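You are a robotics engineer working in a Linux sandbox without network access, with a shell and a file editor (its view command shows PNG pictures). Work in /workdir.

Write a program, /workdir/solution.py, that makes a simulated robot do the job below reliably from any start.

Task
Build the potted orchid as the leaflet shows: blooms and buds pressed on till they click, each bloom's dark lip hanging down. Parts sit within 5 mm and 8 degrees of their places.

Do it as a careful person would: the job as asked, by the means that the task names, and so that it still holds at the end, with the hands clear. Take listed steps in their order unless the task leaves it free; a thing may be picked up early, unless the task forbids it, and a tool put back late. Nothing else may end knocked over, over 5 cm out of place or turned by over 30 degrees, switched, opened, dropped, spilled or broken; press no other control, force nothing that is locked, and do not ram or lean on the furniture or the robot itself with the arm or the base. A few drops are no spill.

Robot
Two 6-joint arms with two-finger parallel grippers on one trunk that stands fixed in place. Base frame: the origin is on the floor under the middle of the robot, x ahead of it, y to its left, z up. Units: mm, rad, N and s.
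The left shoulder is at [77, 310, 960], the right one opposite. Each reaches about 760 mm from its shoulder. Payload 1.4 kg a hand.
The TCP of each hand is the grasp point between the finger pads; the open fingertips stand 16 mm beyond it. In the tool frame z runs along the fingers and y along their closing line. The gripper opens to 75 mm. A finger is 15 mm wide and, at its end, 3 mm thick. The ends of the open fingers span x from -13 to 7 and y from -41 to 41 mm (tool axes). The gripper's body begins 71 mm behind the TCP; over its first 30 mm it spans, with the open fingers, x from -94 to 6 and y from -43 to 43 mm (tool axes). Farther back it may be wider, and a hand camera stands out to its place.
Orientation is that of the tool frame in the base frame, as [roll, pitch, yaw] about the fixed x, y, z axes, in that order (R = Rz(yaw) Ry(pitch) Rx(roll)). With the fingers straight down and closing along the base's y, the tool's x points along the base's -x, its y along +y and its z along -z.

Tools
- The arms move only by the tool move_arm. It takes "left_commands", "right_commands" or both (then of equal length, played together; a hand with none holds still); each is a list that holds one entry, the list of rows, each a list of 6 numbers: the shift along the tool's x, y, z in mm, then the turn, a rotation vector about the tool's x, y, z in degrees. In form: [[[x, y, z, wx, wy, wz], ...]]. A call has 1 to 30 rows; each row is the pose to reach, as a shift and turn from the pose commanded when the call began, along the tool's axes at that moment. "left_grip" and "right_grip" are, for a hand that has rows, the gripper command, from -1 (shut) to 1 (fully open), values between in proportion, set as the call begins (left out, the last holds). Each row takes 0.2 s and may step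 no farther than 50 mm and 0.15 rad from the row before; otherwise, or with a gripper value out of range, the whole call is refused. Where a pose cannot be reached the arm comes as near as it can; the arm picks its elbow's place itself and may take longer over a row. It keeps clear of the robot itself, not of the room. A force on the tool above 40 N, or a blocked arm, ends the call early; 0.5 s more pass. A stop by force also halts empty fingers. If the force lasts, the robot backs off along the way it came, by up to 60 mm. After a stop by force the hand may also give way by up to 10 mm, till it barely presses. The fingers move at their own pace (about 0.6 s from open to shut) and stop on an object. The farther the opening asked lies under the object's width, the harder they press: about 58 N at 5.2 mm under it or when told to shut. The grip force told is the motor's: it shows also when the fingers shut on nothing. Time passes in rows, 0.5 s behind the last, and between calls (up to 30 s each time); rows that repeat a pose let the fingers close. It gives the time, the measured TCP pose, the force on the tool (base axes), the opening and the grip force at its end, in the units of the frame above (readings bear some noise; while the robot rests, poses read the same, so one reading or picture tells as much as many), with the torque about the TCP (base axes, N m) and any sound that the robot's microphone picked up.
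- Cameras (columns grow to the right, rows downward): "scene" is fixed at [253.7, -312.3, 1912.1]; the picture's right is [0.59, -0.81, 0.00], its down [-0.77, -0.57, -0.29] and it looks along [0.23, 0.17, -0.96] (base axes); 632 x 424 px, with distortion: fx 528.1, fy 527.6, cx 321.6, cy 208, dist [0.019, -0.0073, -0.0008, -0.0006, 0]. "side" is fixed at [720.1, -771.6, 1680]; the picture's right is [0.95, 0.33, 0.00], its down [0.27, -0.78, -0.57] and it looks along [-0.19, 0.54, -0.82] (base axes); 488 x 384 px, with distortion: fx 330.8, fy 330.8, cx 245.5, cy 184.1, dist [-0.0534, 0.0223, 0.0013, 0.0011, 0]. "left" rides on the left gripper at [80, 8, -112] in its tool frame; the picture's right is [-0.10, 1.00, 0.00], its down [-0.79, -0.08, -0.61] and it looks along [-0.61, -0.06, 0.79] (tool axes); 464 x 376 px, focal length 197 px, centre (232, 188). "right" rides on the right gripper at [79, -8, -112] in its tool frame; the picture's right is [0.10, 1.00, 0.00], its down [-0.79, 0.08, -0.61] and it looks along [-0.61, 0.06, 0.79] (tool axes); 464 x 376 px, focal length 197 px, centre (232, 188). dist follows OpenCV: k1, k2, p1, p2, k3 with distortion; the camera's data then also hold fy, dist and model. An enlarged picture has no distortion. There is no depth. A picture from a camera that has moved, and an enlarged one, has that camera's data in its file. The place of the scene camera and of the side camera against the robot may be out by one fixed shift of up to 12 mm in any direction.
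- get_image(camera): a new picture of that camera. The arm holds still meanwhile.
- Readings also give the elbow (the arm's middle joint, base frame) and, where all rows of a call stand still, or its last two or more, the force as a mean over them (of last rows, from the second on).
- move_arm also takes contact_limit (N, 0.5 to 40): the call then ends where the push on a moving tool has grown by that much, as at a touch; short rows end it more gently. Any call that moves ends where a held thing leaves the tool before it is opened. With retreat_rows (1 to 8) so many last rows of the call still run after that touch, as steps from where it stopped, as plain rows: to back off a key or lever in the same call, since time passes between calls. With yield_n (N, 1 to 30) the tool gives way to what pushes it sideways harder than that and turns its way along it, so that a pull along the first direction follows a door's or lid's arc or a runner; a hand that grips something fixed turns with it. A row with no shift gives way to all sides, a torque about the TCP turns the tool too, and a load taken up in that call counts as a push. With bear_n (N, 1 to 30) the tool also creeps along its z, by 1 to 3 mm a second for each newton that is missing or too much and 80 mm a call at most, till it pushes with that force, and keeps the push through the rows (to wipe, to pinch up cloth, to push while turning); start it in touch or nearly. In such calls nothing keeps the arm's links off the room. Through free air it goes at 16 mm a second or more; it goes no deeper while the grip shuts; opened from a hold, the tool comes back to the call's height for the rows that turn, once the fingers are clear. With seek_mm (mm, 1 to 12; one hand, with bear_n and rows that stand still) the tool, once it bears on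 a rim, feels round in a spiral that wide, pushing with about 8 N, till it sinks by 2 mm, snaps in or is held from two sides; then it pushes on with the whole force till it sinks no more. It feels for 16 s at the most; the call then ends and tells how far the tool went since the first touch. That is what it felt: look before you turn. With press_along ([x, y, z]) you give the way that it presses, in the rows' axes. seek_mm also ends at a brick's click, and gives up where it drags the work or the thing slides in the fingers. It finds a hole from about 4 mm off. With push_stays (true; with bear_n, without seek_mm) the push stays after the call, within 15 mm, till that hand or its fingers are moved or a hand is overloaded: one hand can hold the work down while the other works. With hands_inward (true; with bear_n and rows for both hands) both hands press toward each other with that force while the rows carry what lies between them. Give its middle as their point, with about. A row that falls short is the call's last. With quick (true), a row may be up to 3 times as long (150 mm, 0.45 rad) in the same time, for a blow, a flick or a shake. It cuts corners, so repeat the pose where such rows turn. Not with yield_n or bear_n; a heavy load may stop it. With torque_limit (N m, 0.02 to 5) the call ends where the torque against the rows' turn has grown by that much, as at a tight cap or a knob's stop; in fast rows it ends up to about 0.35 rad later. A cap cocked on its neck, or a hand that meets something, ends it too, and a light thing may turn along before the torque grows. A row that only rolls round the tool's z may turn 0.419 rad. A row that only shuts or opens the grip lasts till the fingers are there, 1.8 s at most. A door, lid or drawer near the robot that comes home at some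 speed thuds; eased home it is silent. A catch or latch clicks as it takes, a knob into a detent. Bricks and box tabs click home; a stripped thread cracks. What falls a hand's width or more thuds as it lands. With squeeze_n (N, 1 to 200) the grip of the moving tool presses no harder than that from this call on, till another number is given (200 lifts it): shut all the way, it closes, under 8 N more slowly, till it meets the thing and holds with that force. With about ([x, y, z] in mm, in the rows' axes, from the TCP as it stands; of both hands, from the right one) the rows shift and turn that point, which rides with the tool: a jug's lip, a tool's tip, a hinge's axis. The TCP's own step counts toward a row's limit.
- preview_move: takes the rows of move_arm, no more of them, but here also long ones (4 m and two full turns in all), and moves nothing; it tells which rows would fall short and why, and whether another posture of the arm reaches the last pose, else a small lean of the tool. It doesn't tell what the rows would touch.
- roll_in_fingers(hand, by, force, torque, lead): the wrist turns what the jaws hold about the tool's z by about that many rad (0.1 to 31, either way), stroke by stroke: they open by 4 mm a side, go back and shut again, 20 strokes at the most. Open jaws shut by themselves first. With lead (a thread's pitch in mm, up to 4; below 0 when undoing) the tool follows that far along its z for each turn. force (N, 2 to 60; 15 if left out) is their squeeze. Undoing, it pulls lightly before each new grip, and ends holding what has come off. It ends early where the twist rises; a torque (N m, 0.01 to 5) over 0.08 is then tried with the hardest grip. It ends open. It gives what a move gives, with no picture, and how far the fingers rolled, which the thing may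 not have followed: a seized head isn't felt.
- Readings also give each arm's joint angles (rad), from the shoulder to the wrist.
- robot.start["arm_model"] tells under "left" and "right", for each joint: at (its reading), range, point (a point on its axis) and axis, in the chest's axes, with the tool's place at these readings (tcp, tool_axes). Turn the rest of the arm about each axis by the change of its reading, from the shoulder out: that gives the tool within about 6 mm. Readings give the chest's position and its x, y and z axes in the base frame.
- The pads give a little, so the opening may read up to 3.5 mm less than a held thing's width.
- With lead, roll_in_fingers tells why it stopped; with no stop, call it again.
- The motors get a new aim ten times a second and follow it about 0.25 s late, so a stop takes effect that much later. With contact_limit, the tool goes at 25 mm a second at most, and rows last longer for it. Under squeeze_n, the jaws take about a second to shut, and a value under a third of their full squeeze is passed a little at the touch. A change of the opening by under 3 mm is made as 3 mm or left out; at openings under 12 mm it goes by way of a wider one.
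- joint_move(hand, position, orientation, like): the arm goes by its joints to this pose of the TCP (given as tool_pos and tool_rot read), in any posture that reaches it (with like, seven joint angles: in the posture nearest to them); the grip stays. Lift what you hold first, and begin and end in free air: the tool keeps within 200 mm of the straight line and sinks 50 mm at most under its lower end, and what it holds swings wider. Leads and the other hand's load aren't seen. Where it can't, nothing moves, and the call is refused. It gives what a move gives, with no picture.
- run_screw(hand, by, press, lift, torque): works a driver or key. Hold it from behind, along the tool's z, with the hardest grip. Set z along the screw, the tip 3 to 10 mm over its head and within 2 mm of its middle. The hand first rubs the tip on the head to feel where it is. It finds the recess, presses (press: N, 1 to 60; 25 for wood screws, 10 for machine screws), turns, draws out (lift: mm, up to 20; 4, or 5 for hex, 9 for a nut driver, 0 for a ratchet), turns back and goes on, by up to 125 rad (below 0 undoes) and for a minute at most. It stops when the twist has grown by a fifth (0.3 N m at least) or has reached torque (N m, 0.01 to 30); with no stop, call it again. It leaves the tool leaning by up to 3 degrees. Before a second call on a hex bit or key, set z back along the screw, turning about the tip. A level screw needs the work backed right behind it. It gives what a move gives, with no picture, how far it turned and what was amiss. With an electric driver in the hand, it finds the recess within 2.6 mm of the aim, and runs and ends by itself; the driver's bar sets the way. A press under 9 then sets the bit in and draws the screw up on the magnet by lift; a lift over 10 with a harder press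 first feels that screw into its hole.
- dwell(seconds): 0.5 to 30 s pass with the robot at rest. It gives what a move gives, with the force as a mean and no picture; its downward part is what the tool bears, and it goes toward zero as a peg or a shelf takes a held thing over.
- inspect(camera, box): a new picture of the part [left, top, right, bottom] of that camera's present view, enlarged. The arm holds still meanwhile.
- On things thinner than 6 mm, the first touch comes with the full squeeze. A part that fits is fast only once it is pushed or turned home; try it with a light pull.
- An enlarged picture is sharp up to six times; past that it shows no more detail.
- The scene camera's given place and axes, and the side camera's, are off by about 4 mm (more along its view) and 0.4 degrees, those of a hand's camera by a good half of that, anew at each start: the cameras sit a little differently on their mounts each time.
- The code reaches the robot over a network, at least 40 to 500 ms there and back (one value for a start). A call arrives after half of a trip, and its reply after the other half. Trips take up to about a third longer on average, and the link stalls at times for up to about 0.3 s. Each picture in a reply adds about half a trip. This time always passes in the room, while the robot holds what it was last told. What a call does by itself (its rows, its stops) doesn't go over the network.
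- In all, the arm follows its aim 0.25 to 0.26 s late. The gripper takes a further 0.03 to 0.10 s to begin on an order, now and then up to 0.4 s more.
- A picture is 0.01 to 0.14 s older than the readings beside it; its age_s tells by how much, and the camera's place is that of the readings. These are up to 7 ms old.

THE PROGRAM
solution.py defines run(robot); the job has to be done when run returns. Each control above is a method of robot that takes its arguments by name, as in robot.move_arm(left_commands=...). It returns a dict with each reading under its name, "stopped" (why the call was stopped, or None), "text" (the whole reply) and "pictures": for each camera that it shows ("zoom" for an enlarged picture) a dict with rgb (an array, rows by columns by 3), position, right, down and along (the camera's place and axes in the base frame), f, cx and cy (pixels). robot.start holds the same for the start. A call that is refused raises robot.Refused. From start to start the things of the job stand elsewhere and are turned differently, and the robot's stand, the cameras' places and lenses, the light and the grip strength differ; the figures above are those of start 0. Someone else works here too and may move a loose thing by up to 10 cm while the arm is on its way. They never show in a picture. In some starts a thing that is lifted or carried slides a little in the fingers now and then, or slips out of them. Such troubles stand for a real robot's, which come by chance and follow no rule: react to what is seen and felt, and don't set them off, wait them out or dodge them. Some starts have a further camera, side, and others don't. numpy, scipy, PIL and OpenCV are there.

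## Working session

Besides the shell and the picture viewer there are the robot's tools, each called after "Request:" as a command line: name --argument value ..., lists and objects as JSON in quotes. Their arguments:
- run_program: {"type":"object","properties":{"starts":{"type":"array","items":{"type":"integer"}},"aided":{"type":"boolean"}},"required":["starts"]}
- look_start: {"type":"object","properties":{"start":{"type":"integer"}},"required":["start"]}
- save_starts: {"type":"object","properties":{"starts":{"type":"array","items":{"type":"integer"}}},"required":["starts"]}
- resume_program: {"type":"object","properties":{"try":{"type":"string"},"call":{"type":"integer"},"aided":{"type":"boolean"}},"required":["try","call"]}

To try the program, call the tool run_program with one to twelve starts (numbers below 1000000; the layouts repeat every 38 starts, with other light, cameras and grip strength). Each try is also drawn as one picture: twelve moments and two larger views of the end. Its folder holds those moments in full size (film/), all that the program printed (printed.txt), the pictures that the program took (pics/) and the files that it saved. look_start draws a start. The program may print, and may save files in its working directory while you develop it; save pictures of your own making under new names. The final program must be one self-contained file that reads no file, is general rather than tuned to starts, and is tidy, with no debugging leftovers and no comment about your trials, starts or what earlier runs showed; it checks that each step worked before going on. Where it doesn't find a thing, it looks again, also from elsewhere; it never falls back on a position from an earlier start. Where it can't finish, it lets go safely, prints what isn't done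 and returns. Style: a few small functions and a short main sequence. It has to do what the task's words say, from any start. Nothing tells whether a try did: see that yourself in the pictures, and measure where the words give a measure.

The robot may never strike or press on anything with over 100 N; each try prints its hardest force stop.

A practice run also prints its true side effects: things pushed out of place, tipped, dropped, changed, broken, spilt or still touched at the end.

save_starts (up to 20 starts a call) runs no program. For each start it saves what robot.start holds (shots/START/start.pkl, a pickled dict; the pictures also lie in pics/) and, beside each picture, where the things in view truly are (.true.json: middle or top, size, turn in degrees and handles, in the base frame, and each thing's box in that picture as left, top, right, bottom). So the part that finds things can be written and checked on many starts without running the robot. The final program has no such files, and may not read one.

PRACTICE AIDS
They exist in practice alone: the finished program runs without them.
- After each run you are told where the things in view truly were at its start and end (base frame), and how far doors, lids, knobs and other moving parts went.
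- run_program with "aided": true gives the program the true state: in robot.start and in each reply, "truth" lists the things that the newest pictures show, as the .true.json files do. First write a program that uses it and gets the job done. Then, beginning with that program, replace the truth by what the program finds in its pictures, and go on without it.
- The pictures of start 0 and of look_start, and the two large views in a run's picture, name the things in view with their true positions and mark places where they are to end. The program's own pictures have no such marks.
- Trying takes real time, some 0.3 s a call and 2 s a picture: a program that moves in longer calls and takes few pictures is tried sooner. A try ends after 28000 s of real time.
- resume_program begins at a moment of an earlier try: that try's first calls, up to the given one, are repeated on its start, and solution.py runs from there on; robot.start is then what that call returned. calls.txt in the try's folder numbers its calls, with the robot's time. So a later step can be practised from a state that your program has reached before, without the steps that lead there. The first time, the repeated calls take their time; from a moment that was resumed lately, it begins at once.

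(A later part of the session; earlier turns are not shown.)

```bash
cd /workdir; cat dev/src/c_vision.py dev/src/e_arm.py
```

```text
# ---------------------------------------------------------------- fitting models to pictures

PIXEL_CENTRE = 0.5
EDGE_WEIGHT = 0.25
FAR = 1e4


class View:
    """An undistorted picture, its camera, maps of how well each pixel matches a colour, and the depth of what is in the way."""

    def __init__(self, picture, white, camera=None):
        self.rgb = picture["rgb"].astype(np.float32) / np.float32(white)
        self.f, self.centre = picture["f"], np.array([picture["cx"], picture["cy"]]) - PIXEL_CENTRE
        self.camera = camera_of(picture) if camera is None else camera
        self.doubt = np.array([0.7, 0.7, 0.7, 0.003, 0.003, 0.003])
        self.shape = self.rgb.shape[:2]
        self.depth = np.full(self.shape, FAR, np.float32)
        self.maps, self.blur = {}, 1.0

    @property
    def hidden(self):
        return self.depth < FAR

    def project(self, points):
        c = apply(inv(self.camera), points)
        return c[..., :2] / np.maximum(c[..., 2:], 5.0) * self.f + self.centre

    def ray(self, pixels):
        p = (np.asarray(pixels, float) - self.centre) / self.f
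        return unit(np.concatenate([p, np.ones_like(p[..., :1])], -1)) @ self.camera[:3, :3].T

    def at_height(self, pixels, z):
        ray, eye = self.ray(pixels), self.camera[:3, 3]
        return eye + ray * ((z - eye[2]) / ray[..., 2:])

    def distance(self, points):
        return np.maximum((points - self.camera[:3, 3]) @ self.camera[:3, 2], 20.0)

    def scale(self, point):
        """Pixels per mm at a point."""
        return self.f / self.distance(point)

    def colour(self, name):
        if name not in self.maps:
            r, g, b = cv2.split(cv2.GaussianBlur(self.rgb, (0, 0), self.blur))
            self.maps[name] = np.clip(COLOURS[name](r, g, b), 0, 1).astype(np.float32)
        return self.maps[name]

    def copy(self):
        twin = copy.copy(self)
        twin.depth = self.depth.copy()
        return twin

    def crop(self, point, radius, density=np.inf):
        """The surroundings of a point, at no more than that many pixels per mm."""
        k = min(1.0, density / self.scale(point))
        half = int(radius * self.scale(point)) + 1
        corner = np.round(self.project(point)).astype(int) - half
        move, size = np.float32(np.c_[np.eye(2), -corner]), (2 * half, 2 * half)
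        part, n = copy.copy(self), max(int(2 * half * k), 4)
        part.rgb = cv2.resize(cv2.warpAffine(self.rgb, move, size), (n, n), interpolation=cv2.INTER_AREA)
        part.depth = cv2.resize(cv2.warpAffine(self.depth, move, size, flags=cv2.INTER_NEAREST), (n, n), interpolation=cv2.INTER_NEAREST)
        part.f, part.centre = self.f * n / size[0], (self.centre - corner + 0.5) * n / size[0] - 0.5
        part.shape, part.maps, part.blur = (n, n), {}, max(self.blur * k, 0.3)
        return part

    def paint(self, model, T, colour=None):
        """The silhouette of a model, or of its pieces of one colour."""
        image = np.zeros(self.shape, np.uint8)
        pixels = np.round(np.clip(self.project(apply(T, model.vertices)), -4000, 4000) * 16).astype(np.int32)
        for piece, name in model.pieces:
            if colour in (None, name):
                cv2.fillConvexPoly(image, cv2.convexHull(pixels[piece]), 1, shift=4)
        return image

    def hide(self, model, T, border=3):
        """Leave out all that a model's silhouette covers."""
        self.depth[grow(self.paint(model, T), border) > 0] = 0

    def cover(self, points, spacing):
        """Leave out what lies behind a surface, given as points that far apart."""
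        pixels, distance = np.round(self.project(points)).astype(int), self.distance(points)
        inside = (pixels >= 0).all(1) & (pixels < self.shape[::-1]).all(1) & (distance > 30)
        if inside.any():
            layer = np.full(self.shape, FAR, np.float32)
            np.minimum.at(layer, (pixels[inside, 1], pixels[inside, 0]), distance[inside])
            size = 2 * int(0.8 * spacing * self.f / np.median(distance[inside])) + 3
            self.depth = np.minimum(self.depth, cv2.erode(layer, np.ones((size, size))))

    def cover_balls(self, balls):
        layer = np.full(self.shape, FAR, np.float32)
        for ball in balls[np.argsort(-self.distance(balls[:, :3]))]:
            distance, pixel = self.distance(ball[:3]), np.clip(self.project(ball[:3]), -9000, 9000)
            if distance > 20 + ball[3]:
                cv2.circle(layer, pixel.astype(int).tolist(), int(ball[3] * self.f / distance) + 1, distance - ball[3], -1)
        self.depth = np.minimum(self.depth, layer)


def camera_of(picture):
    return pose(Rotation.from_matrix(np.c_[picture["right"], picture["down"], picture["along"]]).as_matrix(), picture["position"])


def grow(mask, pixels):
    return cv2.dilate(mask, np.ones((2 * int(pixels) + 1,) * 2, np.uint8))


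def grey_of(rgb):
    """The colour that this camera gives to grey things."""
    x = rgb[::4, ::4].reshape(-1, 3).astype(float)
    x = x[x.sum(1) > np.percentile(x.sum(1), 45)]
    grey = np.median(x, 0)
    for limit in (0.2, 0.1, 0.06):
        tint = np.ptp(x / grey, axis=1) / (x / grey).mean(1)
        grey = np.median(x[tint <= max(limit, np.percentile(tint, 10))], 0)
    return grey


def mosaic(tiles):
    """One picture from enlargements that share a camera."""
    f = max(t["f"] for t in tiles)
    spans = np.array([(np.array([(0, 0), t["rgb"].shape[1::-1]]) - [t["cx"], t["cy"]]) * f / t["f"] for t in tiles])
    low, high = spans[:, 0].min(0), spans[:, 1].max(0)
    rgb = np.zeros((*(high - low).astype(int)[::-1], 3), np.uint8)
    for t, span in zip(tiles, spans):
        k = f / t["f"]
        move = np.c_[np.eye(2) * k, span[0] - low + PIXEL_CENTRE * (k - 1)]
        cv2.warpAffine(t["rgb"], move, rgb.shape[1::-1], rgb, cv2.INTER_LINEAR, cv2.BORDER_TRANSPARENT)
    seams = rgb.max(2) == 0
    rgb[seams] = cv2.dilate(rgb, np.ones((5, 5)))[seams]
    return dict(tiles[0], rgb=rgb, f=f, cx=-low[0], cy=-low[1])


def sample(image, pixels, outside=0):
    p = pixels.astype(np.float32).reshape(len(pixels), -1, 2)
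    return cv2.remap(image, p[..., 0], p[..., 1], cv2.INTER_LINEAR, borderValue=outside).reshape(pixels.shape[:-1] + image.shape[2:])


def outline(view, model, T, spacing=5.0):
    """Points on the visible borders of a model's colours, in its own frame, with their outward normals and colours."""
    pixels = np.clip(view.project(apply(T, model.vertices)), -4000, 4000)
    found = [(np.zeros((0, 3)), np.zeros((0, 2)), np.zeros(0, str))]
    for colour in model.colours:
        hulls = [piece[cv2.convexHull(pixels[piece].astype(np.float32), returnPoints=False)[:, 0]]
                 for piece, name in model.pieces if name == colour]
        a, b = np.concatenate(hulls), np.concatenate([np.roll(h, -1) for h in hulls])
        step = pixels[b] - pixels[a]
        run = np.r_[0, np.cumsum(np.linalg.norm(step, axis=1))]
        at = np.arange(spacing / 2, run[-1], max(spacing, run[-1] / 6000))
        if len(at):
            k = np.searchsorted(run, at) - 1
            local = model.vertices[a[k]] + (model.vertices[b[k]] - model.vertices[a[k]]) * ((at - run[k]) / (run[k + 1] - run[k]))[:, None]
            point, normal = view.project(apply(T, local)), unit(step[k, ::-1] * [1, -1])
            ahead = np.minimum(sample(view.depth, point + 3 * normal), sample(view.depth, point - 3 * normal))
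            keep = (sample(view.paint(model, T, colour), point + 2.2 * normal, 1) == 0) & (ahead > view.distance(apply(T, local)) - 2)
            for other in model.covers.get(colour, ()):
                keep &= sample(view.paint(model, T, other), point - 2 * normal) == 0
            found.append((local[keep], normal[keep], np.full(keep.sum(), colour)))
    return [np.concatenate(v) for v in zip(*found)]


def find_edges(view, points, normals, colours, reach):
    """How far along each normal the colour really ends (pixels), and how clearly."""
    steps = np.arange(-reach - 4, reach + 5, dtype=float)
    lines = view.project(points)[:, None] + normals[:, None] * steps[:, None]
    value = np.zeros(lines.shape[:2], np.float32)
    for name in set(colours):
        value[colours == name] = sample(view.colour(name), lines[colours == name])
    drop = (value[:, :-8] + value[:, 1:-7] + value[:, 2:-6] - value[:, 6:-2] - value[:, 7:-1] - value[:, 8:]) / 3
    drop += 0.5 * (value[:, 3:-5] - value[:, 5:-3])
    blind = sample(view.depth, lines) < view.distance(points)[:, None] - 2
    drop[blind[:, :-8] | blind[:, 8:]] = 0
    best = np.argmax(drop * (1 - 0.4 * (steps[4:-4] / reach) ** 2), 1)
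    rows = np.arange(len(points))
    near = best[:, None] + np.arange(9)
    rgb = sample(view.rgb, lines[rows[:, None], near])
    slope = np.maximum(np.einsum("nkc,nc->nk", np.diff(rgb, axis=1), rgb[:, 7] - rgb[:, 1]), 0) ** 2
    middle = slope @ (np.arange(8) - 3.5) / (slope.sum(1) + 1e-12)
    return steps[4:-4][best] + middle, drop[rows, best]


class Estimate:
    """The pose of a model as some views show it.

    prior is the information matrix of the first guess, in the model's frame. The guess moves along with the estimate base, if any.
    """

    def __init__(self, model, T, prior, views, base=None):
        self.model, self.T, self.prior, self.views, self.base = model, T, prior, views, base
        self.first = inv(base.T) @ T if base else T
        self.share, self.covariance = 0.0, inv(prior)

    @property
    def guess(self):
        return self.base.T @ self.first if self.base else self.first


class Edges:
    """The edges of one estimate in one view, as terms of a least-squares fit."""

    def __init__(self, estimate, view, reach):
        self.estimate, self.view, self.reach = estimate, view, reach
        self.local, self.normal, colour = outline(view, estimate.model, estimate.T)
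        if len(self.local):
            points = apply(estimate.T, self.local)
            offset, clear = find_edges(view, points, self.normal, colour, reach)
            self.target, self.clear = np.sum(view.project(points) * self.normal, 1) + offset, clear > 0.3

    def terms(self):
        """Information and pull for the model's and the camera's twist, with the outline free to swell a little."""
        view, T = self.view, self.estimate.T
        M = inv(view.camera) @ T
        c = apply(M, self.local)
        miss = self.target - np.sum(view.project(apply(T, self.local)) * self.normal, 1)
        slope = np.c_[self.normal, -np.sum(self.normal * c[:, :2], 1) / c[:, 2]] * (view.f / c[:, 2:])
        own = slope @ M[:3, :3]
        jac = np.c_[own, np.cross(self.local, own), -slope, -np.cross(c, slope), miss, np.ones(len(c))]
        weight = self.clear / (1 + (miss / max(self.reach / 3, 1.0)) ** 2) ** 2 * EDGE_WEIGHT
        self.hits = self.clear & (np.abs(miss) < np.maximum(1.5, 0.5 * view.f / c[:, 2]))
        A = jac.T @ (jac * weight[:, None])
        A = A[:13, :13] - np.outer(A[13, :13], A[13, :13]) / (A[13, 13] + 4)
        return A[:12, :12], A[:12, 12]


def fit(estimates, reaches, moved=None):
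    """Move the estimates onto their edges. All have the same views, each masked its own way; a base comes first. The cameras may shift a little."""
    cameras = [view.camera for view in estimates[0].views]
    for estimate in estimates:
        estimate.views = [copy.copy(view) for view in estimate.views]
        for view, camera in zip(estimate.views, moved or cameras):
            view.camera = camera
    prior = block_diag(*[e.prior for e in estimates], *[np.diag(view.doubt ** -2.0) for view in estimates[0].views])
    links = np.eye(len(prior))
    for i, estimate in enumerate(estimates):
        if estimate.base:
            links[6 * i:6 * i + 6, :6] = -adjoint(inv(estimate.first))
    for reach in reaches:
        edges = {(i, j + len(estimates)): Edges(e, view, reach) for i, e in enumerate(estimates) for j, view in enumerate(e.views)}
        edges = {key: edge for key, edge in edges.items() if len(edge.local) >= 6}
        for _ in range(3):
            back = [inv(e.T) @ e.guess for e in estimates] + [inv(v.camera) @ C for v, C in zip(estimates[0].views, cameras)]
            information, pull = links.T @ prior @ links, links.T @ prior @ np.concatenate([twist(T) for T in back])
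            for (i, j), edge in edges.items():
                rows = np.r_[6 * i:6 * i + 6, 6 * j:6 * j + 6]
                A, b = edge.terms()
                information[np.ix_(rows, rows)] += A
                pull[rows] += b
            steps = [untwist(v) for v in np.linalg.solve(information, pull).reshape(-1, 6)]
            for estimate, step in zip(estimates, steps):
                estimate.T = estimate.T @ step
                for view, move in zip(estimate.views, steps[len(estimates):]):
                    view.camera = view.camera @ move
    for i, estimate in enumerate(estimates):
        hits = np.concatenate([edge.hits for key, edge in edges.items() if key[0] == i] + [np.zeros(6)])
        estimate.share, estimate.covariance = hits.mean(), inv(information)[6 * i:6 * i + 6, 6 * i:6 * i + 6]
    return estimates


def leeway(T, mm, degrees, about=(0, 0, 0)):
    """Information matrix, in the frame T, of a point of it known to mm and a turn known to degrees (base axes)."""
    to_base = np.kron(np.eye(2), T[:3, :3])
    to_base[:3, 3:] = T[:3, :3] @ np.cross(np.eye(3), about).T
    sigma = np.r_[np.broadcast_to(mm, 3), np.radians(np.broadcast_to(degrees, 3))]
    return to_base.T @ np.diag(sigma ** -2.0) @ to_base


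def slide(view, model, T, reach_mm, twists=(0,)):
    """The pose whose silhouette matches best among those shifted across the line of sight and turned about it."""
    middle = apply(T, model.middle)
    sight, scale = unit(middle - view.camera[:3, 3]), view.scale(middle)
    k = min(1.0, 1.2 / scale)
    pad = int(reach_mm * scale * k) + 2

    def small(image):
        return cv2.resize(image.astype(np.float32), None, fx=k, fy=k, interpolation=cv2.INTER_AREA)

    seen = {c: cv2.copyMakeBorder(small(np.where(view.depth < view.distance(middle), 0, view.colour(c) - 0.3)), pad, pad, pad, pad, cv2.BORDER_CONSTANT, value=0)
            for c in model.colours}
    far = np.hypot(*np.mgrid[-pad:pad + 1, -pad:pad + 1]) / pad
    best = (-np.inf, T)
    for degrees in twists:
        U = shift(*middle) @ turn(sight, degrees) @ shift(*-middle) @ T
        total = 0
        for c in model.colours:
            mask = small(view.paint(model, U, c))
            ring = cv2.dilate(mask, np.ones((5, 5), np.uint8)) - mask
            total = total + cv2.matchTemplate(seen[c], mask - 0.5 * ring, cv2.TM_CCORR) / np.sqrt(mask.sum() + 20)
        total = total * (1 - 0.2 * far ** 2)
        row, col = np.unravel_index(np.argmax(total), total.shape)
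        if total[row, col] > best[0]:
            ray = view.ray(view.project(middle) + (np.array([col, row]) - pad) / k)
            eye, swing = view.camera[:3, 3], np.cross(sight, ray)
            best = (total[row, col], shift(*eye) @ untwist(np.r_[0, 0, 0, swing]) @ shift(*-eye) @ U)
    return best[1]


# ---------------------------------------------------------------- the arms

PLAY = np.array([7, 20, 20, 13, 13, 12]) / 1000  # how far friction leaves each joint behind its aim
LEVER = np.array([500, 500, 400, 250, 200, 100])  # mm of travel for each radian of a joint
STIFFNESS = np.array([80, 80, 80, 10, 10, 10]) * 1000.0  # N mm for each radian that a joint is held off its aim
FULL_WIDTH = 75.0


def finger_balls():
    """Balls (x, y, z, radius) that hold the finger whose inner face is at y = 0."""
    balls = []
    for z, r in (13.5, 2), (10, 2.2), (6, 2.5), (2, 2.8), (-3, 3), (-9, 3.4), (-16, 4.5), (-25, 6.5), (-36, 9), (-50, 12), (-62, 14):
        low, high, inner = (np.interp(-z, -FINGER[:, 0], FINGER[:, i]) for i in (1, 2, 3))
        n = int((high - low - 2 * r) / (1.7 * r)) + 2
        balls += [(x, inner + r - 0.3, z, r + max(-z - 12, 0) / 15) for x in np.linspace(low + r, high - r, n)]
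    return np.array(balls)


FINGER_BALLS = finger_balls()
BODY_BALLS = np.array([(x, y, -80, 11) for x in np.linspace(-85, -3, 7) for y in np.linspace(-35, 35, 6)]
                      + [(x, y, -96, 18) for x in np.linspace(-78, -10, 4) for y in (-30, 0, 30)]
                      + [(-44, 0, z, 38) for z in (-125, -150, -180)] + [(88, y, -122, 17) for y in (-8, 8)]
                      + [(x, 0, -126, 16) for x in (5, 32, 59)])


def hand_balls(widths):
    """For each opening, balls that hold the hand."""
    finger = FINGER_BALLS + np.multiply.outer(np.atleast_1d(widths), [[0, 0.5, 0, 0]])
    return np.concatenate([finger, finger * [1, -1, 1, 1], np.broadcast_to(BODY_BALLS, (len(finger), *BODY_BALLS.shape))], 1)


def carry(T, balls):
    """Balls moved by poses (n, 4, 4)."""
    points = apply(T, balls[..., :3])
    return np.concatenate([points, np.broadcast_to(balls[..., 3:], (*points.shape[:2], 1))], -1)


def between(A, B, share):
    """The pose that part of the way from A to B, on a straight line."""
    return A @ untwist(twist(inv(A) @ B) * share)


def thing_balls(model, T, radius=2.0):
    points = apply(T, model.skin(5))
    return np.c_[points, np.full(len(points), radius)]


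class Trouble(Exception):
    """A step that didn't go as planned."""


class Arm:
    """One arm with its camera. Its poses and joint angles are the true ones, as far as they are calibrated."""

    def __init__(self, robot, side):
        self.robot, self.side = robot, side
        self.kin, self.nominal = Kinematics(robot.start, side), Kinematics(robot.start, side)
        self.offsets, self.backlash = np.zeros(6), 0.0
        self.play, self.sag, self.way = PLAY.copy(), np.zeros(6), np.zeros(6)
        self.held, self.source, self.heard = None, None, ""
        self.update(robot.start)
        self.goal, self.command = self.read, self.nominal.forward(self.read)
        self.mount = self.given_mount = inv(self.command) @ camera_of(robot.start["pictures"][side])

    def update(self, reply):
        T = self.nominal.forward(np.array(reply[self.side + "_joint angles"])[Kinematics.JOINTS])
        self.read = self.nominal.inverse(pose(T[:3, :3], reply[self.side + "_tool_pos"]))[0][0]
        self.width = reply[self.side + "_width"]
        self.heard += "".join(line for line in reply["text"].splitlines() if "heard" in line)

    @property
    def q(self):
        return self.read + self.offsets + self.backlash * self.way * np.eye(6)[0]

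    @property
    def T(self):
        return self.kin.forward(self.q)

    @property
    def aim(self):
        return self.kin.forward(self.goal + self.offsets)

    @property
    def eye(self):
        return self.T @ self.mount

    @property
    def load(self):
        return self.held and thing_balls(self.held.model, self.held.local)

    def joints(self, T):
        qs, margin = self.kin.inverse(T)
        if margin.min() < 0.005:
            raise Trouble(f"a place is beyond the {self.side} arm's reach")
        return qs if T.ndim == 3 else qs[0]

    def balls(self, qs, width=None, load=None):
        """Balls (n, k, 4) that hold the hand, the links and a load (balls in the tool frame)."""
        T, p, _ = self.kin.chain(qs)
        links = [p[:, a] + (p[:, a + 1] - p[:, a]) * s for a, shares in ((1, (0.6, 0.8)), (2, np.arange(6) / 6), (3, (0, 0.5, 1))) for s in shares]
        links = np.concatenate([np.stack(links, 1), np.full((len(T), len(links), 1), 45.0)], -1)
        hand = carry(T, hand_balls(self.width if width is None else width))
        return np.concatenate([hand, links] + ([] if load is None else [carry(T, load)]), 1)

    def send(self, poses, **options):
        """Command poses, in as many rows and calls as that takes."""
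        rows = []
        for T in poses:
            last = rows[-1] if rows else self.command
            n = int(max(np.array(gap(last, T)) / (46, 8))) + 1
            rows += [between(last, T, (i + 1) / n) for i in range(n)]
        for chunk in np.array_split(np.array(rows), -(-len(rows) // 30)):
            steps = [(twist(inv(self.command) @ T) * np.repeat([1, 180 / np.pi], 3)).tolist() for T in chunk]
            reply = self.robot.move_arm(**{self.side + "_commands": [steps]}, **options)
            self.update(reply)
            self.command = chunk[-1]
            if reply["stopped"]:
                self.goal, self.command, self.way = self.read, self.nominal.forward(self.read), np.zeros(6)
                raise Trouble(f"the {self.side} arm was stopped: {reply['stopped']}")

    def follow(self, path, learn=0.0, ahead=0.0):
        """Drive through joint angles, aiming past each by what friction holds back and by ahead; learn from where the arm ends."""
        aims = []
        for q, more in zip(path - self.offsets, np.broadcast_to(ahead, path.shape)):
            way = np.where(np.abs(q - self.goal) > 2e-4, np.sign(q - self.goal), self.way)
            if not aims and (way != self.way).any():
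                aims.append(self.goal + self.sag + self.play * way)
            self.way, self.goal = way, q
            aims.append(q + more + self.sag + self.play * way - self.backlash * way * np.eye(6)[0])
        self.send(self.nominal.chain(aims + aims[-1:])[0])
        miss = np.clip(path[-1] - self.q, -0.02, 0.02)
        self.sag = np.clip(self.sag + learn * miss, -0.04, 0.04)
        self.play = np.clip(self.play + min(learn, 0.15) * miss * self.way, 0.3 * PLAY, 2 * PLAY)

    def line(self, A, B, step):
        """Joint angles that lead straight from one pose to another."""
        n = int(max(np.array(gap(A, B)) / (step, step / 2))) + 1
        return self.joints(np.array([between(A, B, (i + 1) / n) for i in range(n)]))

    def straight(self, T, step=4.0, learn=0.0):
        self.follow(self.line(self.aim, T, step), learn)

    def enter(self, T, way):
        """Go straight to a pose, and press on if the tool falls short along the way there."""
        self.straight(T, 3.5)
        for _ in range(2):
            short = (T[:3, 3] - self.T[:3, 3]) @ way
            if short > 1.3:
                self.straight(shift(*way * min(short, 4)) @ self.aim)

    def back_off(self, mm):
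        self.straight(self.aim @ shift(z=-mm), 7.0)

    def approach(self, T, back, tolerance, point, tries=4):
        """Come to a pose from a short way back, again and again until a point of the tool is that near across the way."""
        start, way = shift(*back) @ T, unit(back)
        path = self.line(start, T, 3.0)
        short = path[-1] - self.joints(start)
        path = path - np.outer(np.linspace(1, 0, len(path)), np.sign(short) * np.maximum(0.008 - np.abs(short), 0))
        for attempt in range(tries):
            self.follow(np.r_[self.line(self.aim, self.kin.forward(path[0]), 8.0), path], 0.7 if attempt < 2 else 0.4)
            miss = apply(self.T, point) - apply(T, point)
            if np.linalg.norm(miss - way * (miss @ way) * 0.7) < tolerance:
                return

    def relax(self):
        """Stop pressing, and stay where the tool is."""
        self.goal, self.way = self.read, np.zeros(6)
        self.follow(self.q[None])

    def wiggle(self, T, way, radius, force=0.0):
        """Go to a pose in small circles round the way there, which frees a held part that catches on the edge of its hole.

        A force is built up meanwhile, with which the part's origin presses on along that way.
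        """
        i, start, across = np.arange(1, 19), self.aim, frame(way, np.array([0.31, 0.57, 0.76]))
        circle = np.minimum(radius, 0.5 * np.minimum(i, i[-1] - i)) * np.exp(2j * np.pi * i / 9)
        sideways = apply(across, np.c_[circle.real, circle.imag, 0 * i])
        _, points, axes = self.kin.chain(self.q)
        ahead = np.cross(axes[0], self.held.T[:3, 3] - points[0]) @ way * force / STIFFNESS
        path = self.joints(np.array([shift(*v) @ between(start, T, k / i[-1]) for v, k in zip(sideways, i)]))
        self.follow(path, ahead=np.outer(np.minimum(i / 12, 1), ahead))
        if force:
            self.relax()

    def grip(self, width, force=200):
        """Open or shut the fingers, pressing no harder than that."""
        options = {self.side + "_grip": float(np.clip(2 * width / FULL_WIDTH - 1, -1, 1)), "squeeze_n": force}
        self.send([self.command], **options)
        for _ in range(6):
            before = self.width
            if width and abs(before - width) < 1.5:
                return
            self.send([self.command])
            if abs(self.width - before) < 0.3:
                return

    def take(self, thing):
        self.held, self.source = thing, thing.T
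        thing.attach(self)

    def let_go(self, opening, parent=None):
        self.held.attach(parent)
        self.held = None
        self.grip(opening)
```

```bash
cd /workdir; cat dev/src/f_space.py dev/src/g_cell.py
```

```text
# ---------------------------------------------------------------- keeping clear

ROBOT_BOXES = [((-300, -440, 0), (178, 440, 855)), ((-90, -50, 0), (20, 50, 1800)), ((-300, 500, 0), (215, 1000, 920)),
               ((0, 240, 0), (120, 360, 1010)), ((0, -360, 0), (120, -240, 1010))]
ROOM = 14.0  # mm kept free around an arm that travels


def box_distance(points, low, high):
    out = np.maximum(np.asarray(low) - points, points - np.asarray(high))
    return np.linalg.norm(np.maximum(out, 0), axis=-1) + np.minimum(out.max(-1), 0)


def gap_to(tree, balls, enough):
    """The gap between each ball and some points, counted up to a limit."""
    gaps = np.full(balls.shape[:-1], float(enough))
    for group in balls[..., 3] < 10, balls[..., 3] >= 10:
        part = balls[group]
        gaps[group] = tree.query(part[:, :3], distance_upper_bound=part[:, 3].max(initial=0) + enough)[0] - part[:, 3]
    return np.minimum(gaps, enough)


class Space:
    """The table, the robot's stand, some things and perhaps the balls of another arm, as obstacles."""

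    def __init__(self, table, things, balls=None, margin=0.0):
        self.table, self.margin = table, margin
        self.stand, self.flat = [(np.eye(4), *corners) for corners in ROBOT_BOXES], [(np.eye(4), (*table[0], 0), (*table[1], TABLE))]
        self.flat += [(inv(t.T), t.model.vertices.min(0), t.model.vertices.max(0)) for t in things if t.kind in FIXTURES]
        self.trees = [(cKDTree(np.concatenate([np.zeros((1, 3))] + [t.skin for t in things if t.kind not in FIXTURES + ("leaflet",)])), 0)]
        self.trees += [(cKDTree(t.skin), 15) for t in things if t.kind == "leaflet"]
        if balls is not None:
            self.trees += [(cKDTree(balls[balls[:, 3] > 30, :3]), 50), (cKDTree(balls[:, :3]), 30)]

    def clearance(self, balls, enough=25.0, furniture=True):
        """For sets of balls (n, k, 4), the least gap of each to the obstacles, counted up to a limit."""
        balls = balls + [0, 0, 0, self.margin]
        gaps = np.min([gap_to(tree, balls, enough + thick) - thick for tree, thick in self.trees], 0)
        low, back = balls[..., 2] - balls[..., 3] < TABLE + 20 + enough, balls[..., 0] - balls[..., 3] < 215 + enough
        for boxes, near, spare in ((self.flat, low, 0), (self.stand, back, self.margin + 8)) if furniture else ():
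            for T, *corners in boxes:
                gaps[near] = np.minimum(gaps[near], box_distance(apply(T, balls[near, :3]), *corners) - balls[near, 3] + spare)
        return gaps.min(1)

    def room(self, arm, poses, width, load=None, enough=ROOM):
        """For tool poses: the clearance of the arm, or a number far below zero where it can't reach."""
        qs, margin = arm.kin.inverse(poses)
        gaps = np.full(len(qs), -99.0)
        reached = np.flatnonzero(margin > 0.045)
        for part in np.array_split(reached, len(reached) // 400 + 1) if len(reached) else ():
            gaps[part] = self.clearance(arm.balls(qs[part], np.broadcast_to(width, len(qs))[part], load), enough)
        return gaps


def travel(a, b):
    return np.linalg.norm((a - b) * LEVER, axis=-1)


def waypoints(arm, ends, n=500):
    """Joint angles to try on the way: behind and above its ends at first, then farther and farther afield."""
    rng = np.random.default_rng(0)
    near = [shift(z=up) @ T @ shift(z=-back) for up, back in ((0, 50), (50, 0), (70, 70), (0, 120), (150, 0)) for T in arm.kin.chain(ends)[0]]
    qs, margin = arm.kin.inverse(np.array(near))
    mixed = ends[0] + rng.uniform(-0.3, 1.3, (n, 6)).clip(0, 1) * (ends[1] - ends[0])
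    spread = np.linspace(0.2, 0.7, n)[:, None]
    far = (mixed + spread * (rng.normal(size=(n, 6)) - np.eye(6)[1])).clip(*(arm.kin.range + [0.08, -0.08]).T)
    return np.r_[qs[margin > 0.06], far]


def way_out(arm, space, q):
    """Joint angles that lead in a straight line from q to where the arm has room, without coming nearer to anything."""
    T, options = arm.kin.forward(q), []
    for i, way in enumerate(unit([-T[:3, 2], Z, Z - T[:3, 2], *(side * T[:3, a] for a in (0, 1) for side in (1, -1))])):
        poses = np.array([shift(*way * mm) @ T for mm in range(0, 100, 6)])
        room = space.room(arm, poses, arm.width, arm.load)
        room[np.maximum.accumulate(np.maximum.accumulate(room) - room) > 1.5] = -FAR
        options.append((room.max() - room.argmax() / 8 - i / 3, poses[:room.argmax() + 1]))
        if room.max() >= ROOM and not i:
            break
    return arm.kin.inverse(max(options, key=lambda option: option[0])[1])[0]


def find_route(arm, space, start, goal, overhang):
    """Joint angles between which the arm can travel in straight joint moves, or None. A tree of ways grows from either end.

    What the hand carries keeps over the table, but for that overhang.
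    """
    ends, load = np.array([start, goal]), arm.load
    at_ends = space.clearance(arm.balls(ends, load=load))

    def inland(qs):
        return inside(space.table, arm.kin.chain(qs)[0][:, :3, 3]) if arm.held else np.zeros(len(qs))

    shore = min(*inland(ends), 80) - overhang

    def advance(a, b):
        """b if the way there is free, else a place short of the obstacle."""
        qs = np.linspace(a, b, int(travel(a, b) / np.clip(at_ends.min() + space.margin, 5, 12)) + 2)
        need = np.minimum(ROOM, (at_ends - 1.5 + 0.15 * travel(qs[:, None], ends)).min(1))
        for i in range(0, len(qs), 16):
            part = np.s_[i:i + 16]
            blocked = (space.clearance(arm.balls(qs[part], load=load), ROOM) < need[part]) | (inland(qs[part]) < shore)
            if blocked.any():
                return qs[max(i + blocked.argmax() - 4, 0)]
        return b

    def extend(tree, target):
        way = min(tree, key=lambda way: travel(way[-1], target))
        tree.append(way + [advance(way[-1], target)])
        return tree[-1]

    def shorten(route):
        k = next(k for k in range(len(route) - 1, 0, -1) if k == 1 or advance(route[0], route[k]) is route[k])
        return [route[0]] + (shorten(route[k:]) if k < len(route) - 1 else [route[k]])

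    if advance(start, goal) is goal:
        return ends
    trees = [[start]], [[goal]]
    for i, target in enumerate(waypoints(arm, ends) if at_ends.min() + space.margin > -8 else ()):
        one = extend(trees[i % 2], target)
        two = extend(trees[1 - i % 2], one[-1])
        if two[-1] is one[-1]:
            route = (one + two[-2::-1])[::1 - 2 * (i % 2)]
            for _ in range(2):
                route = shorten([q for a, b in zip(route, route[1:]) for q in np.linspace(a, b, 3, endpoint=False)] + route[-1:])[::-1]
            return np.array(route)
    return None


def paced(route, step=42.0):
    """Joint angles along a route that start and end gently and slow down at its corners."""
    rows = []
    for a, b in zip(route, route[1:]):
        t = np.linspace(0, 1, int(travel(a, b) / step) + 3)[1:]
        rows.append(a + np.outer(0.3 * t + 0.7 * t * t * (3 - 2 * t), b - a))
    return np.concatenate(rows)


# ---------------------------------------------------------------- the robot among the things

PARKS = np.array([(-0.6, -0.9, 2.3, 1.1, 1.57, 0), (0.25, -0.9, 2.3, 1.1, 1.57, 0)])
DOWNWARD = np.array([turn(Z, yaw) @ turn(Y, -tilt) @ turn(Y, 180) @ turn(Z, roll)
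                     for yaw in range(-120, 121, 15) for tilt in range(4, 110, 12) for roll in range(-90, 91, 30)])


class Cell:
    """Both arms, the cameras and what is known about the things."""

    def __init__(self, robot):
        self.robot, self.arms = robot, [Arm(robot, side) for side in SIDES]
        self.lenses = {name: robot.start["pictures"][name] for name in ("scene", *SIDES)}
        self.whites = {name: grey_of(picture["rgb"]) for name, picture in self.lenses.items()}
        self.scene, self.table, self.things = camera_of(self.lenses["scene"]), None, []
        self.seated, self.done, self.stopovers = {}, set(), 0

    def all(self, kind):
        return [thing for thing in self.things if thing.kind == kind]

    def one(self, kind):
        if not self.all(kind):
            raise Trouble(f"the {kind} isn't in sight")
        return self.all(kind)[0]

    @property
    def pot(self):
        return self.one("pot")

    @property
    def plant(self):
        return [self.pot, *self.seated.values()]

    def forget(self, thing):
        """Give up a thing that isn't where it was, with all that sits on it."""
        for part in [t for t in self.things if t.parent is thing]:
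            self.forget(part)
        self.things.remove(thing)
        self.seated = {seat: part for seat, part in self.seated.items() if part is not thing}
        self.done &= set(self.seated)

    def other(self, arm):
        return self.arms[arm is self.arms[0]]

    def space(self, without=(), more=(), balls=None, margin=0.0):
        """The obstacles that no hand holds."""
        left_out = [arm.held for arm in self.arms] + list(without)
        return Space(self.table, [t for t in self.things if t not in left_out] + list(more), balls, margin)

    def around(self, arm, margin=0.0):
        """The obstacles for an arm, among them the other arm."""
        other = self.other(arm)
        return self.space(balls=other.balls(other.q, load=other.load)[0], margin=margin)

    def go(self, arm, q, margin=0.0, yields=True):
        """Travel to joint angles, around whatever is in the way; the other arm makes room if it may."""
        other = self.other(arm)
        if yields and Space(self.table, [], other.balls(other.q)[0]).clearance(arm.balls(q, load=arm.load), 60, False)[0] < 60:
            self.park(other)
        for overhang in 15, 300:
            space = self.around(arm, margin)
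            out, back = way_out(arm, space, arm.q), way_out(arm, space, q)[::-1]
            route = find_route(arm, space, out[-1], back[0], overhang)
            if route is not None:
                return arm.follow(np.r_[out[1:], paced(route), back[1:]], 0.2)
            if yields:
                self.park(other)
        raise Trouble(f"the {arm.side} arm has no free way")

    def park(self, arm, which=0):
        if travel(arm.q, PARKS[which]) > 80:
            self.go(arm, PARKS[which], yields=False)

    def photo(self, arm, point, radius):
        """An enlarged view of a point's surroundings, from an arm's camera or else from the scene camera."""
        name = arm.side if arm else "scene"
        lens, c = self.lenses[name], apply(inv(arm.eye if arm else self.scene), point)
        size = np.array(lens["rgb"].shape[1::-1])
        half = size / 2 * np.clip(2 * radius * lens["f"] / max(c[2], 1) / size[1], 1 / 6, 1)
        centre = np.clip(c[:2] / max(c[2], 1) * lens["f"] + [lens["cx"], lens["cy"]], half, size - half)
        picture = self.robot.inspect(camera=name, box=np.round(np.r_[centre - half, centre + half]).astype(int).tolist())["pictures"]["zoom"]
        if arm:
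            arm.read = arm.nominal.inverse(camera_of(picture) @ inv(arm.given_mount))[0][0]
        view = View(picture, self.whites[name], arm.eye if arm else self.scene)
        view.doubt = view.doubt * (1 if arm else 2)
        for each in self.arms:
            view.cover_balls(each.balls(each.q)[0] + [0, 0, 0, 0.7 if each is arm else 3])
        if arm:
            view.hide(PALM, arm.T)
        return view

    def masked(self, view, thing):
        """A view with what other things hide of a thing left out."""
        view = view.copy()
        for other in self.things:
            near = np.linalg.norm(np.cross(other.middle - thing.middle, unit(thing.middle - view.camera[:3, 3])))
            if other is not thing and other.kind not in ("leaflet", "pad", "board") and near < thing.model.radius + other.model.radius + 10:
                view.cover(other.skin, other.model.spacing)
        return view

    def estimates(self, things, views, poses=None):
        """First guesses of the poses of things; how far off each may be depends on what holds it."""
        found = []
        for thing, T in zip(things, poses or [thing.T for thing in things]):
            base, middle = found[0] if found and thing.parent is things[0] else None, thing.model.middle
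            if base:
                prior = leeway(thing.local, (0.8, 0.8, 3), (3, 3, 6))
            elif thing.kind == "pot":
                prior = leeway(T, 3, (0.5, 0.5, 2), SOIL * Z)
            elif isinstance(thing.parent, Arm):
                prior = leeway(thing.local, (3, 2, 3), (3, 6, 3), apply(inv(thing.local), 9 * Z))
            elif thing.kind in STEMS and thing.parent:
                prior = leeway(T, 2.5, (1, 1, 4), STEMS[thing.kind][0])
            else:
                prior = leeway(T, 6, 7, middle)
            found.append(Estimate(thing.model, T, prior, [self.masked(view, thing) for view in views], base))
        return found

    def survey(self):
        """Look over the table with the scene camera, and add what isn't known yet."""
        height, width = self.lenses["scene"]["rgb"].shape[:2]
        boxes = [[round(k) for k in (i * width / 3, j * height / 3, (i + 1) * width / 3, (j + 1) * height / 3)] for j in range(3) for i in range(3)]
        view = View(mosaic([self.robot.inspect(camera="scene", box=b)["pictures"]["zoom"] for b in boxes]), self.whites["scene"], self.scene)
        for arm in self.arms:
            view.cover_balls(arm.balls(arm.q)[0] + [0, 0, 0, 8])
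        if self.table is None:
            self.table, self.things = find_table(view), [find_leaflet(view)]
        find_things(view, self.things, self.table)
        for pot in self.all("pot"):
            if pot.T[0, 0] < 0:
                pot.T = pot.T @ turn(Z, 180)

    def viewpoints(self, arm, point, ahead, space, room=ROOM):
        """Joint angles from which an arm has a point at that place in its tool frame, and the lines of sight."""
        poses = shift(*point) @ DOWNWARD @ shift(*-np.asarray(ahead, float))
        qs, margin = arm.kin.inverse(poses)
        poses, qs = poses[margin > 0.1], qs[margin > 0.1]
        free = space.room(arm, poses, arm.width, arm.load, room) >= room
        return qs[free], unit(point - (poses[free] @ arm.mount)[:, :3, 3])


def solve_calibration(cell, sightings, fingers, seen):
    """The arms' errors and the pot's pose that best explain the pictures of the pot and of the fingers."""
    own_spread = np.r_[np.full(6, 0.04), 0.002, np.full(3, 1.6), np.full(3, 0.005), np.full(3, 2.0), np.full(3, 0.002)]
    spread = np.r_[own_spread, own_spread, 10, 10, 4, 0.003, 0.003, 0.03, 1, 1, 0.3, 0.001, 0.001, 0.005]

    def adopt(p):
        for arm, own in zip(cell.arms, p[:38].reshape(2, 19)):
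            arm.offsets, arm.backlash, arm.mount = own[:6], own[6], arm.given_mount @ untwist(own[7:13])
            foot = arm.kin.points[0]
            arm.kin.base = untwist(p[38:44]) @ shift(*foot) @ untwist(own[13:]) @ shift(*-foot)
        cell.pot.T = seen @ untwist(p[44:])

    def misses(p):
        adopt(p * spread)
        terms = [p]
        for arm in cell.arms:
            qs = [read + arm.offsets + arm.backlash * way * np.eye(6)[0] for read, way, _, _ in sightings[arm.side]]
            for T, (_, _, M, root) in zip(arm.kin.chain(qs)[0] if qs else (), sightings[arm.side]):
                terms.append(root @ twist(inv(T @ arm.mount @ M) @ cell.pot.T))
            terms += [root @ twist(inv(arm.mount @ M)) for M, root in fingers[arm.side]]
        return np.concatenate(terms)

    adopt(least_squares(misses, np.zeros(len(spread)), loss="soft_l1", f_scale=3, max_nfev=12).x * spread)


def in_camera(estimate):
    """An estimate's pose in its one camera's frame, and the root of its information matrix."""
    return inv(estimate.views[0].camera) @ estimate.T, np.linalg.cholesky(inv(estimate.covariance)).T


def sight_pot(cell, arm, doubt):
    view, pot = cell.photo(arm, apply(cell.pot.T, SOIL * Z), 65 + doubt), cell.pot
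    view.doubt = np.array([0.5, 0.5, 0.5, 0.0015, 0.0015, 0.0015])
    view = cell.masked(view, pot)
    T = slide(view, pot.model, pot.T, doubt, np.arange(-3, 4) * doubt / 30)
    found, = fit([Estimate(pot.model, T, leeway(T, 25, 6, SOIL * Z), [view])], (20, 14, 10, 6, 4, 3, 3))
    return [(arm.read, arm.way, *in_camera(found))] if found.share > 0.6 else []


def sight_fingers(cell, arm):
    """Pictures of an arm's own fingertips against a bare part of the table."""
    spots = box(cell.table[0, 0] + np.arange(100, 500, 40), np.linspace(cell.table[0, 1] + 70, cell.table[1, 1] - 70, 26), [TABLE])
    taken = cKDTree(np.concatenate([t.model.skin(12) @ t.T[:3, :3].T + t.T[:3, 3] for t in cell.things])[:, :2]).query(spots[:, :2])[0]
    spot = spots[np.argmax(np.minimum(taken, 120) - 0.1 * np.linalg.norm(spots - arm.kin.points[0], axis=1))]
    qs, _ = cell.viewpoints(arm, spot, -arm.mount[:3, 3] * 1.2, cell.around(arm), 40)
    cell.go(arm, qs[travel(qs, arm.q).argmin()])
    found = []
    for width in (60, 25):
        arm.grip(width)
        view = cell.photo(arm, apply(arm.T, -5 * Z), 0.45 * width + 15)
        view.rgb, view.doubt = view.rgb / np.percentile(view.rgb, 90, axis=(0, 1)).astype(np.float32), view.doubt / 4
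        view.depth[:] = FAR
        estimate, = fit([Estimate(gripper_model(arm.width), arm.T, leeway(arm.T, 4, 1), [view])], (24, 16, 10, 6, 4, 3))
        found += [in_camera(estimate)] if estimate.share > 0.6 else []
    return found


def calibrate(cell):
    """Find how far the arms and cameras are off their readings, by looking at the pot from many postures."""
    sightings, fingers, seen = {side: [] for side in SIDES}, {side: [] for side in SIDES}, cell.pot.T
    for arm in cell.arms:
        visited = [PARKS[0]]
        for i in range(14):
            known = len(sightings[arm.side])
            margin, ahead = (45, 240) if known < 3 else (15, (110, 200)[i % 2])
            qs, sights = cell.viewpoints(arm, apply(cell.pot.T, SOIL * Z), (15, 0, ahead), cell.around(arm, margin))
            qs = qs[sights[:, 2] < -0.55]
            if known < 8 and len(qs):
                novelty = np.linalg.norm((qs[:, None] - visited) * [3, 1.5, 1.5, 1.5, 1.5, 0.7], axis=2).min(1)
                visited.append(qs[novelty.argmax() if known else np.abs(qs[:, 3:] - [0, 1.57, 0]).sum(1).argmin()])
                with contextlib.suppress(Trouble):
                    cell.go(arm, visited[-1], margin)
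                    sightings[arm.side] += sight_pot(cell, arm, 70 if known < 2 else 40 if known < 4 else 12)
                    solve_calibration(cell, sightings, fingers, seen)
        if len(sightings[arm.side]) < 6:
            raise Trouble(f"the {arm.side} camera doesn't find the pot")
        fingers[arm.side] = sight_fingers(cell, arm)
        solve_calibration(cell, sightings, fingers, seen)
        cell.park(arm)
    error = (cell.pot.T - seen)[:2, 3]
    cell.scene, cell.table = shift(*error) @ cell.scene, cell.table + error
    for thing in cell.things:
        if thing is not cell.pot:
            thing.T = shift(*error) @ thing.T
```

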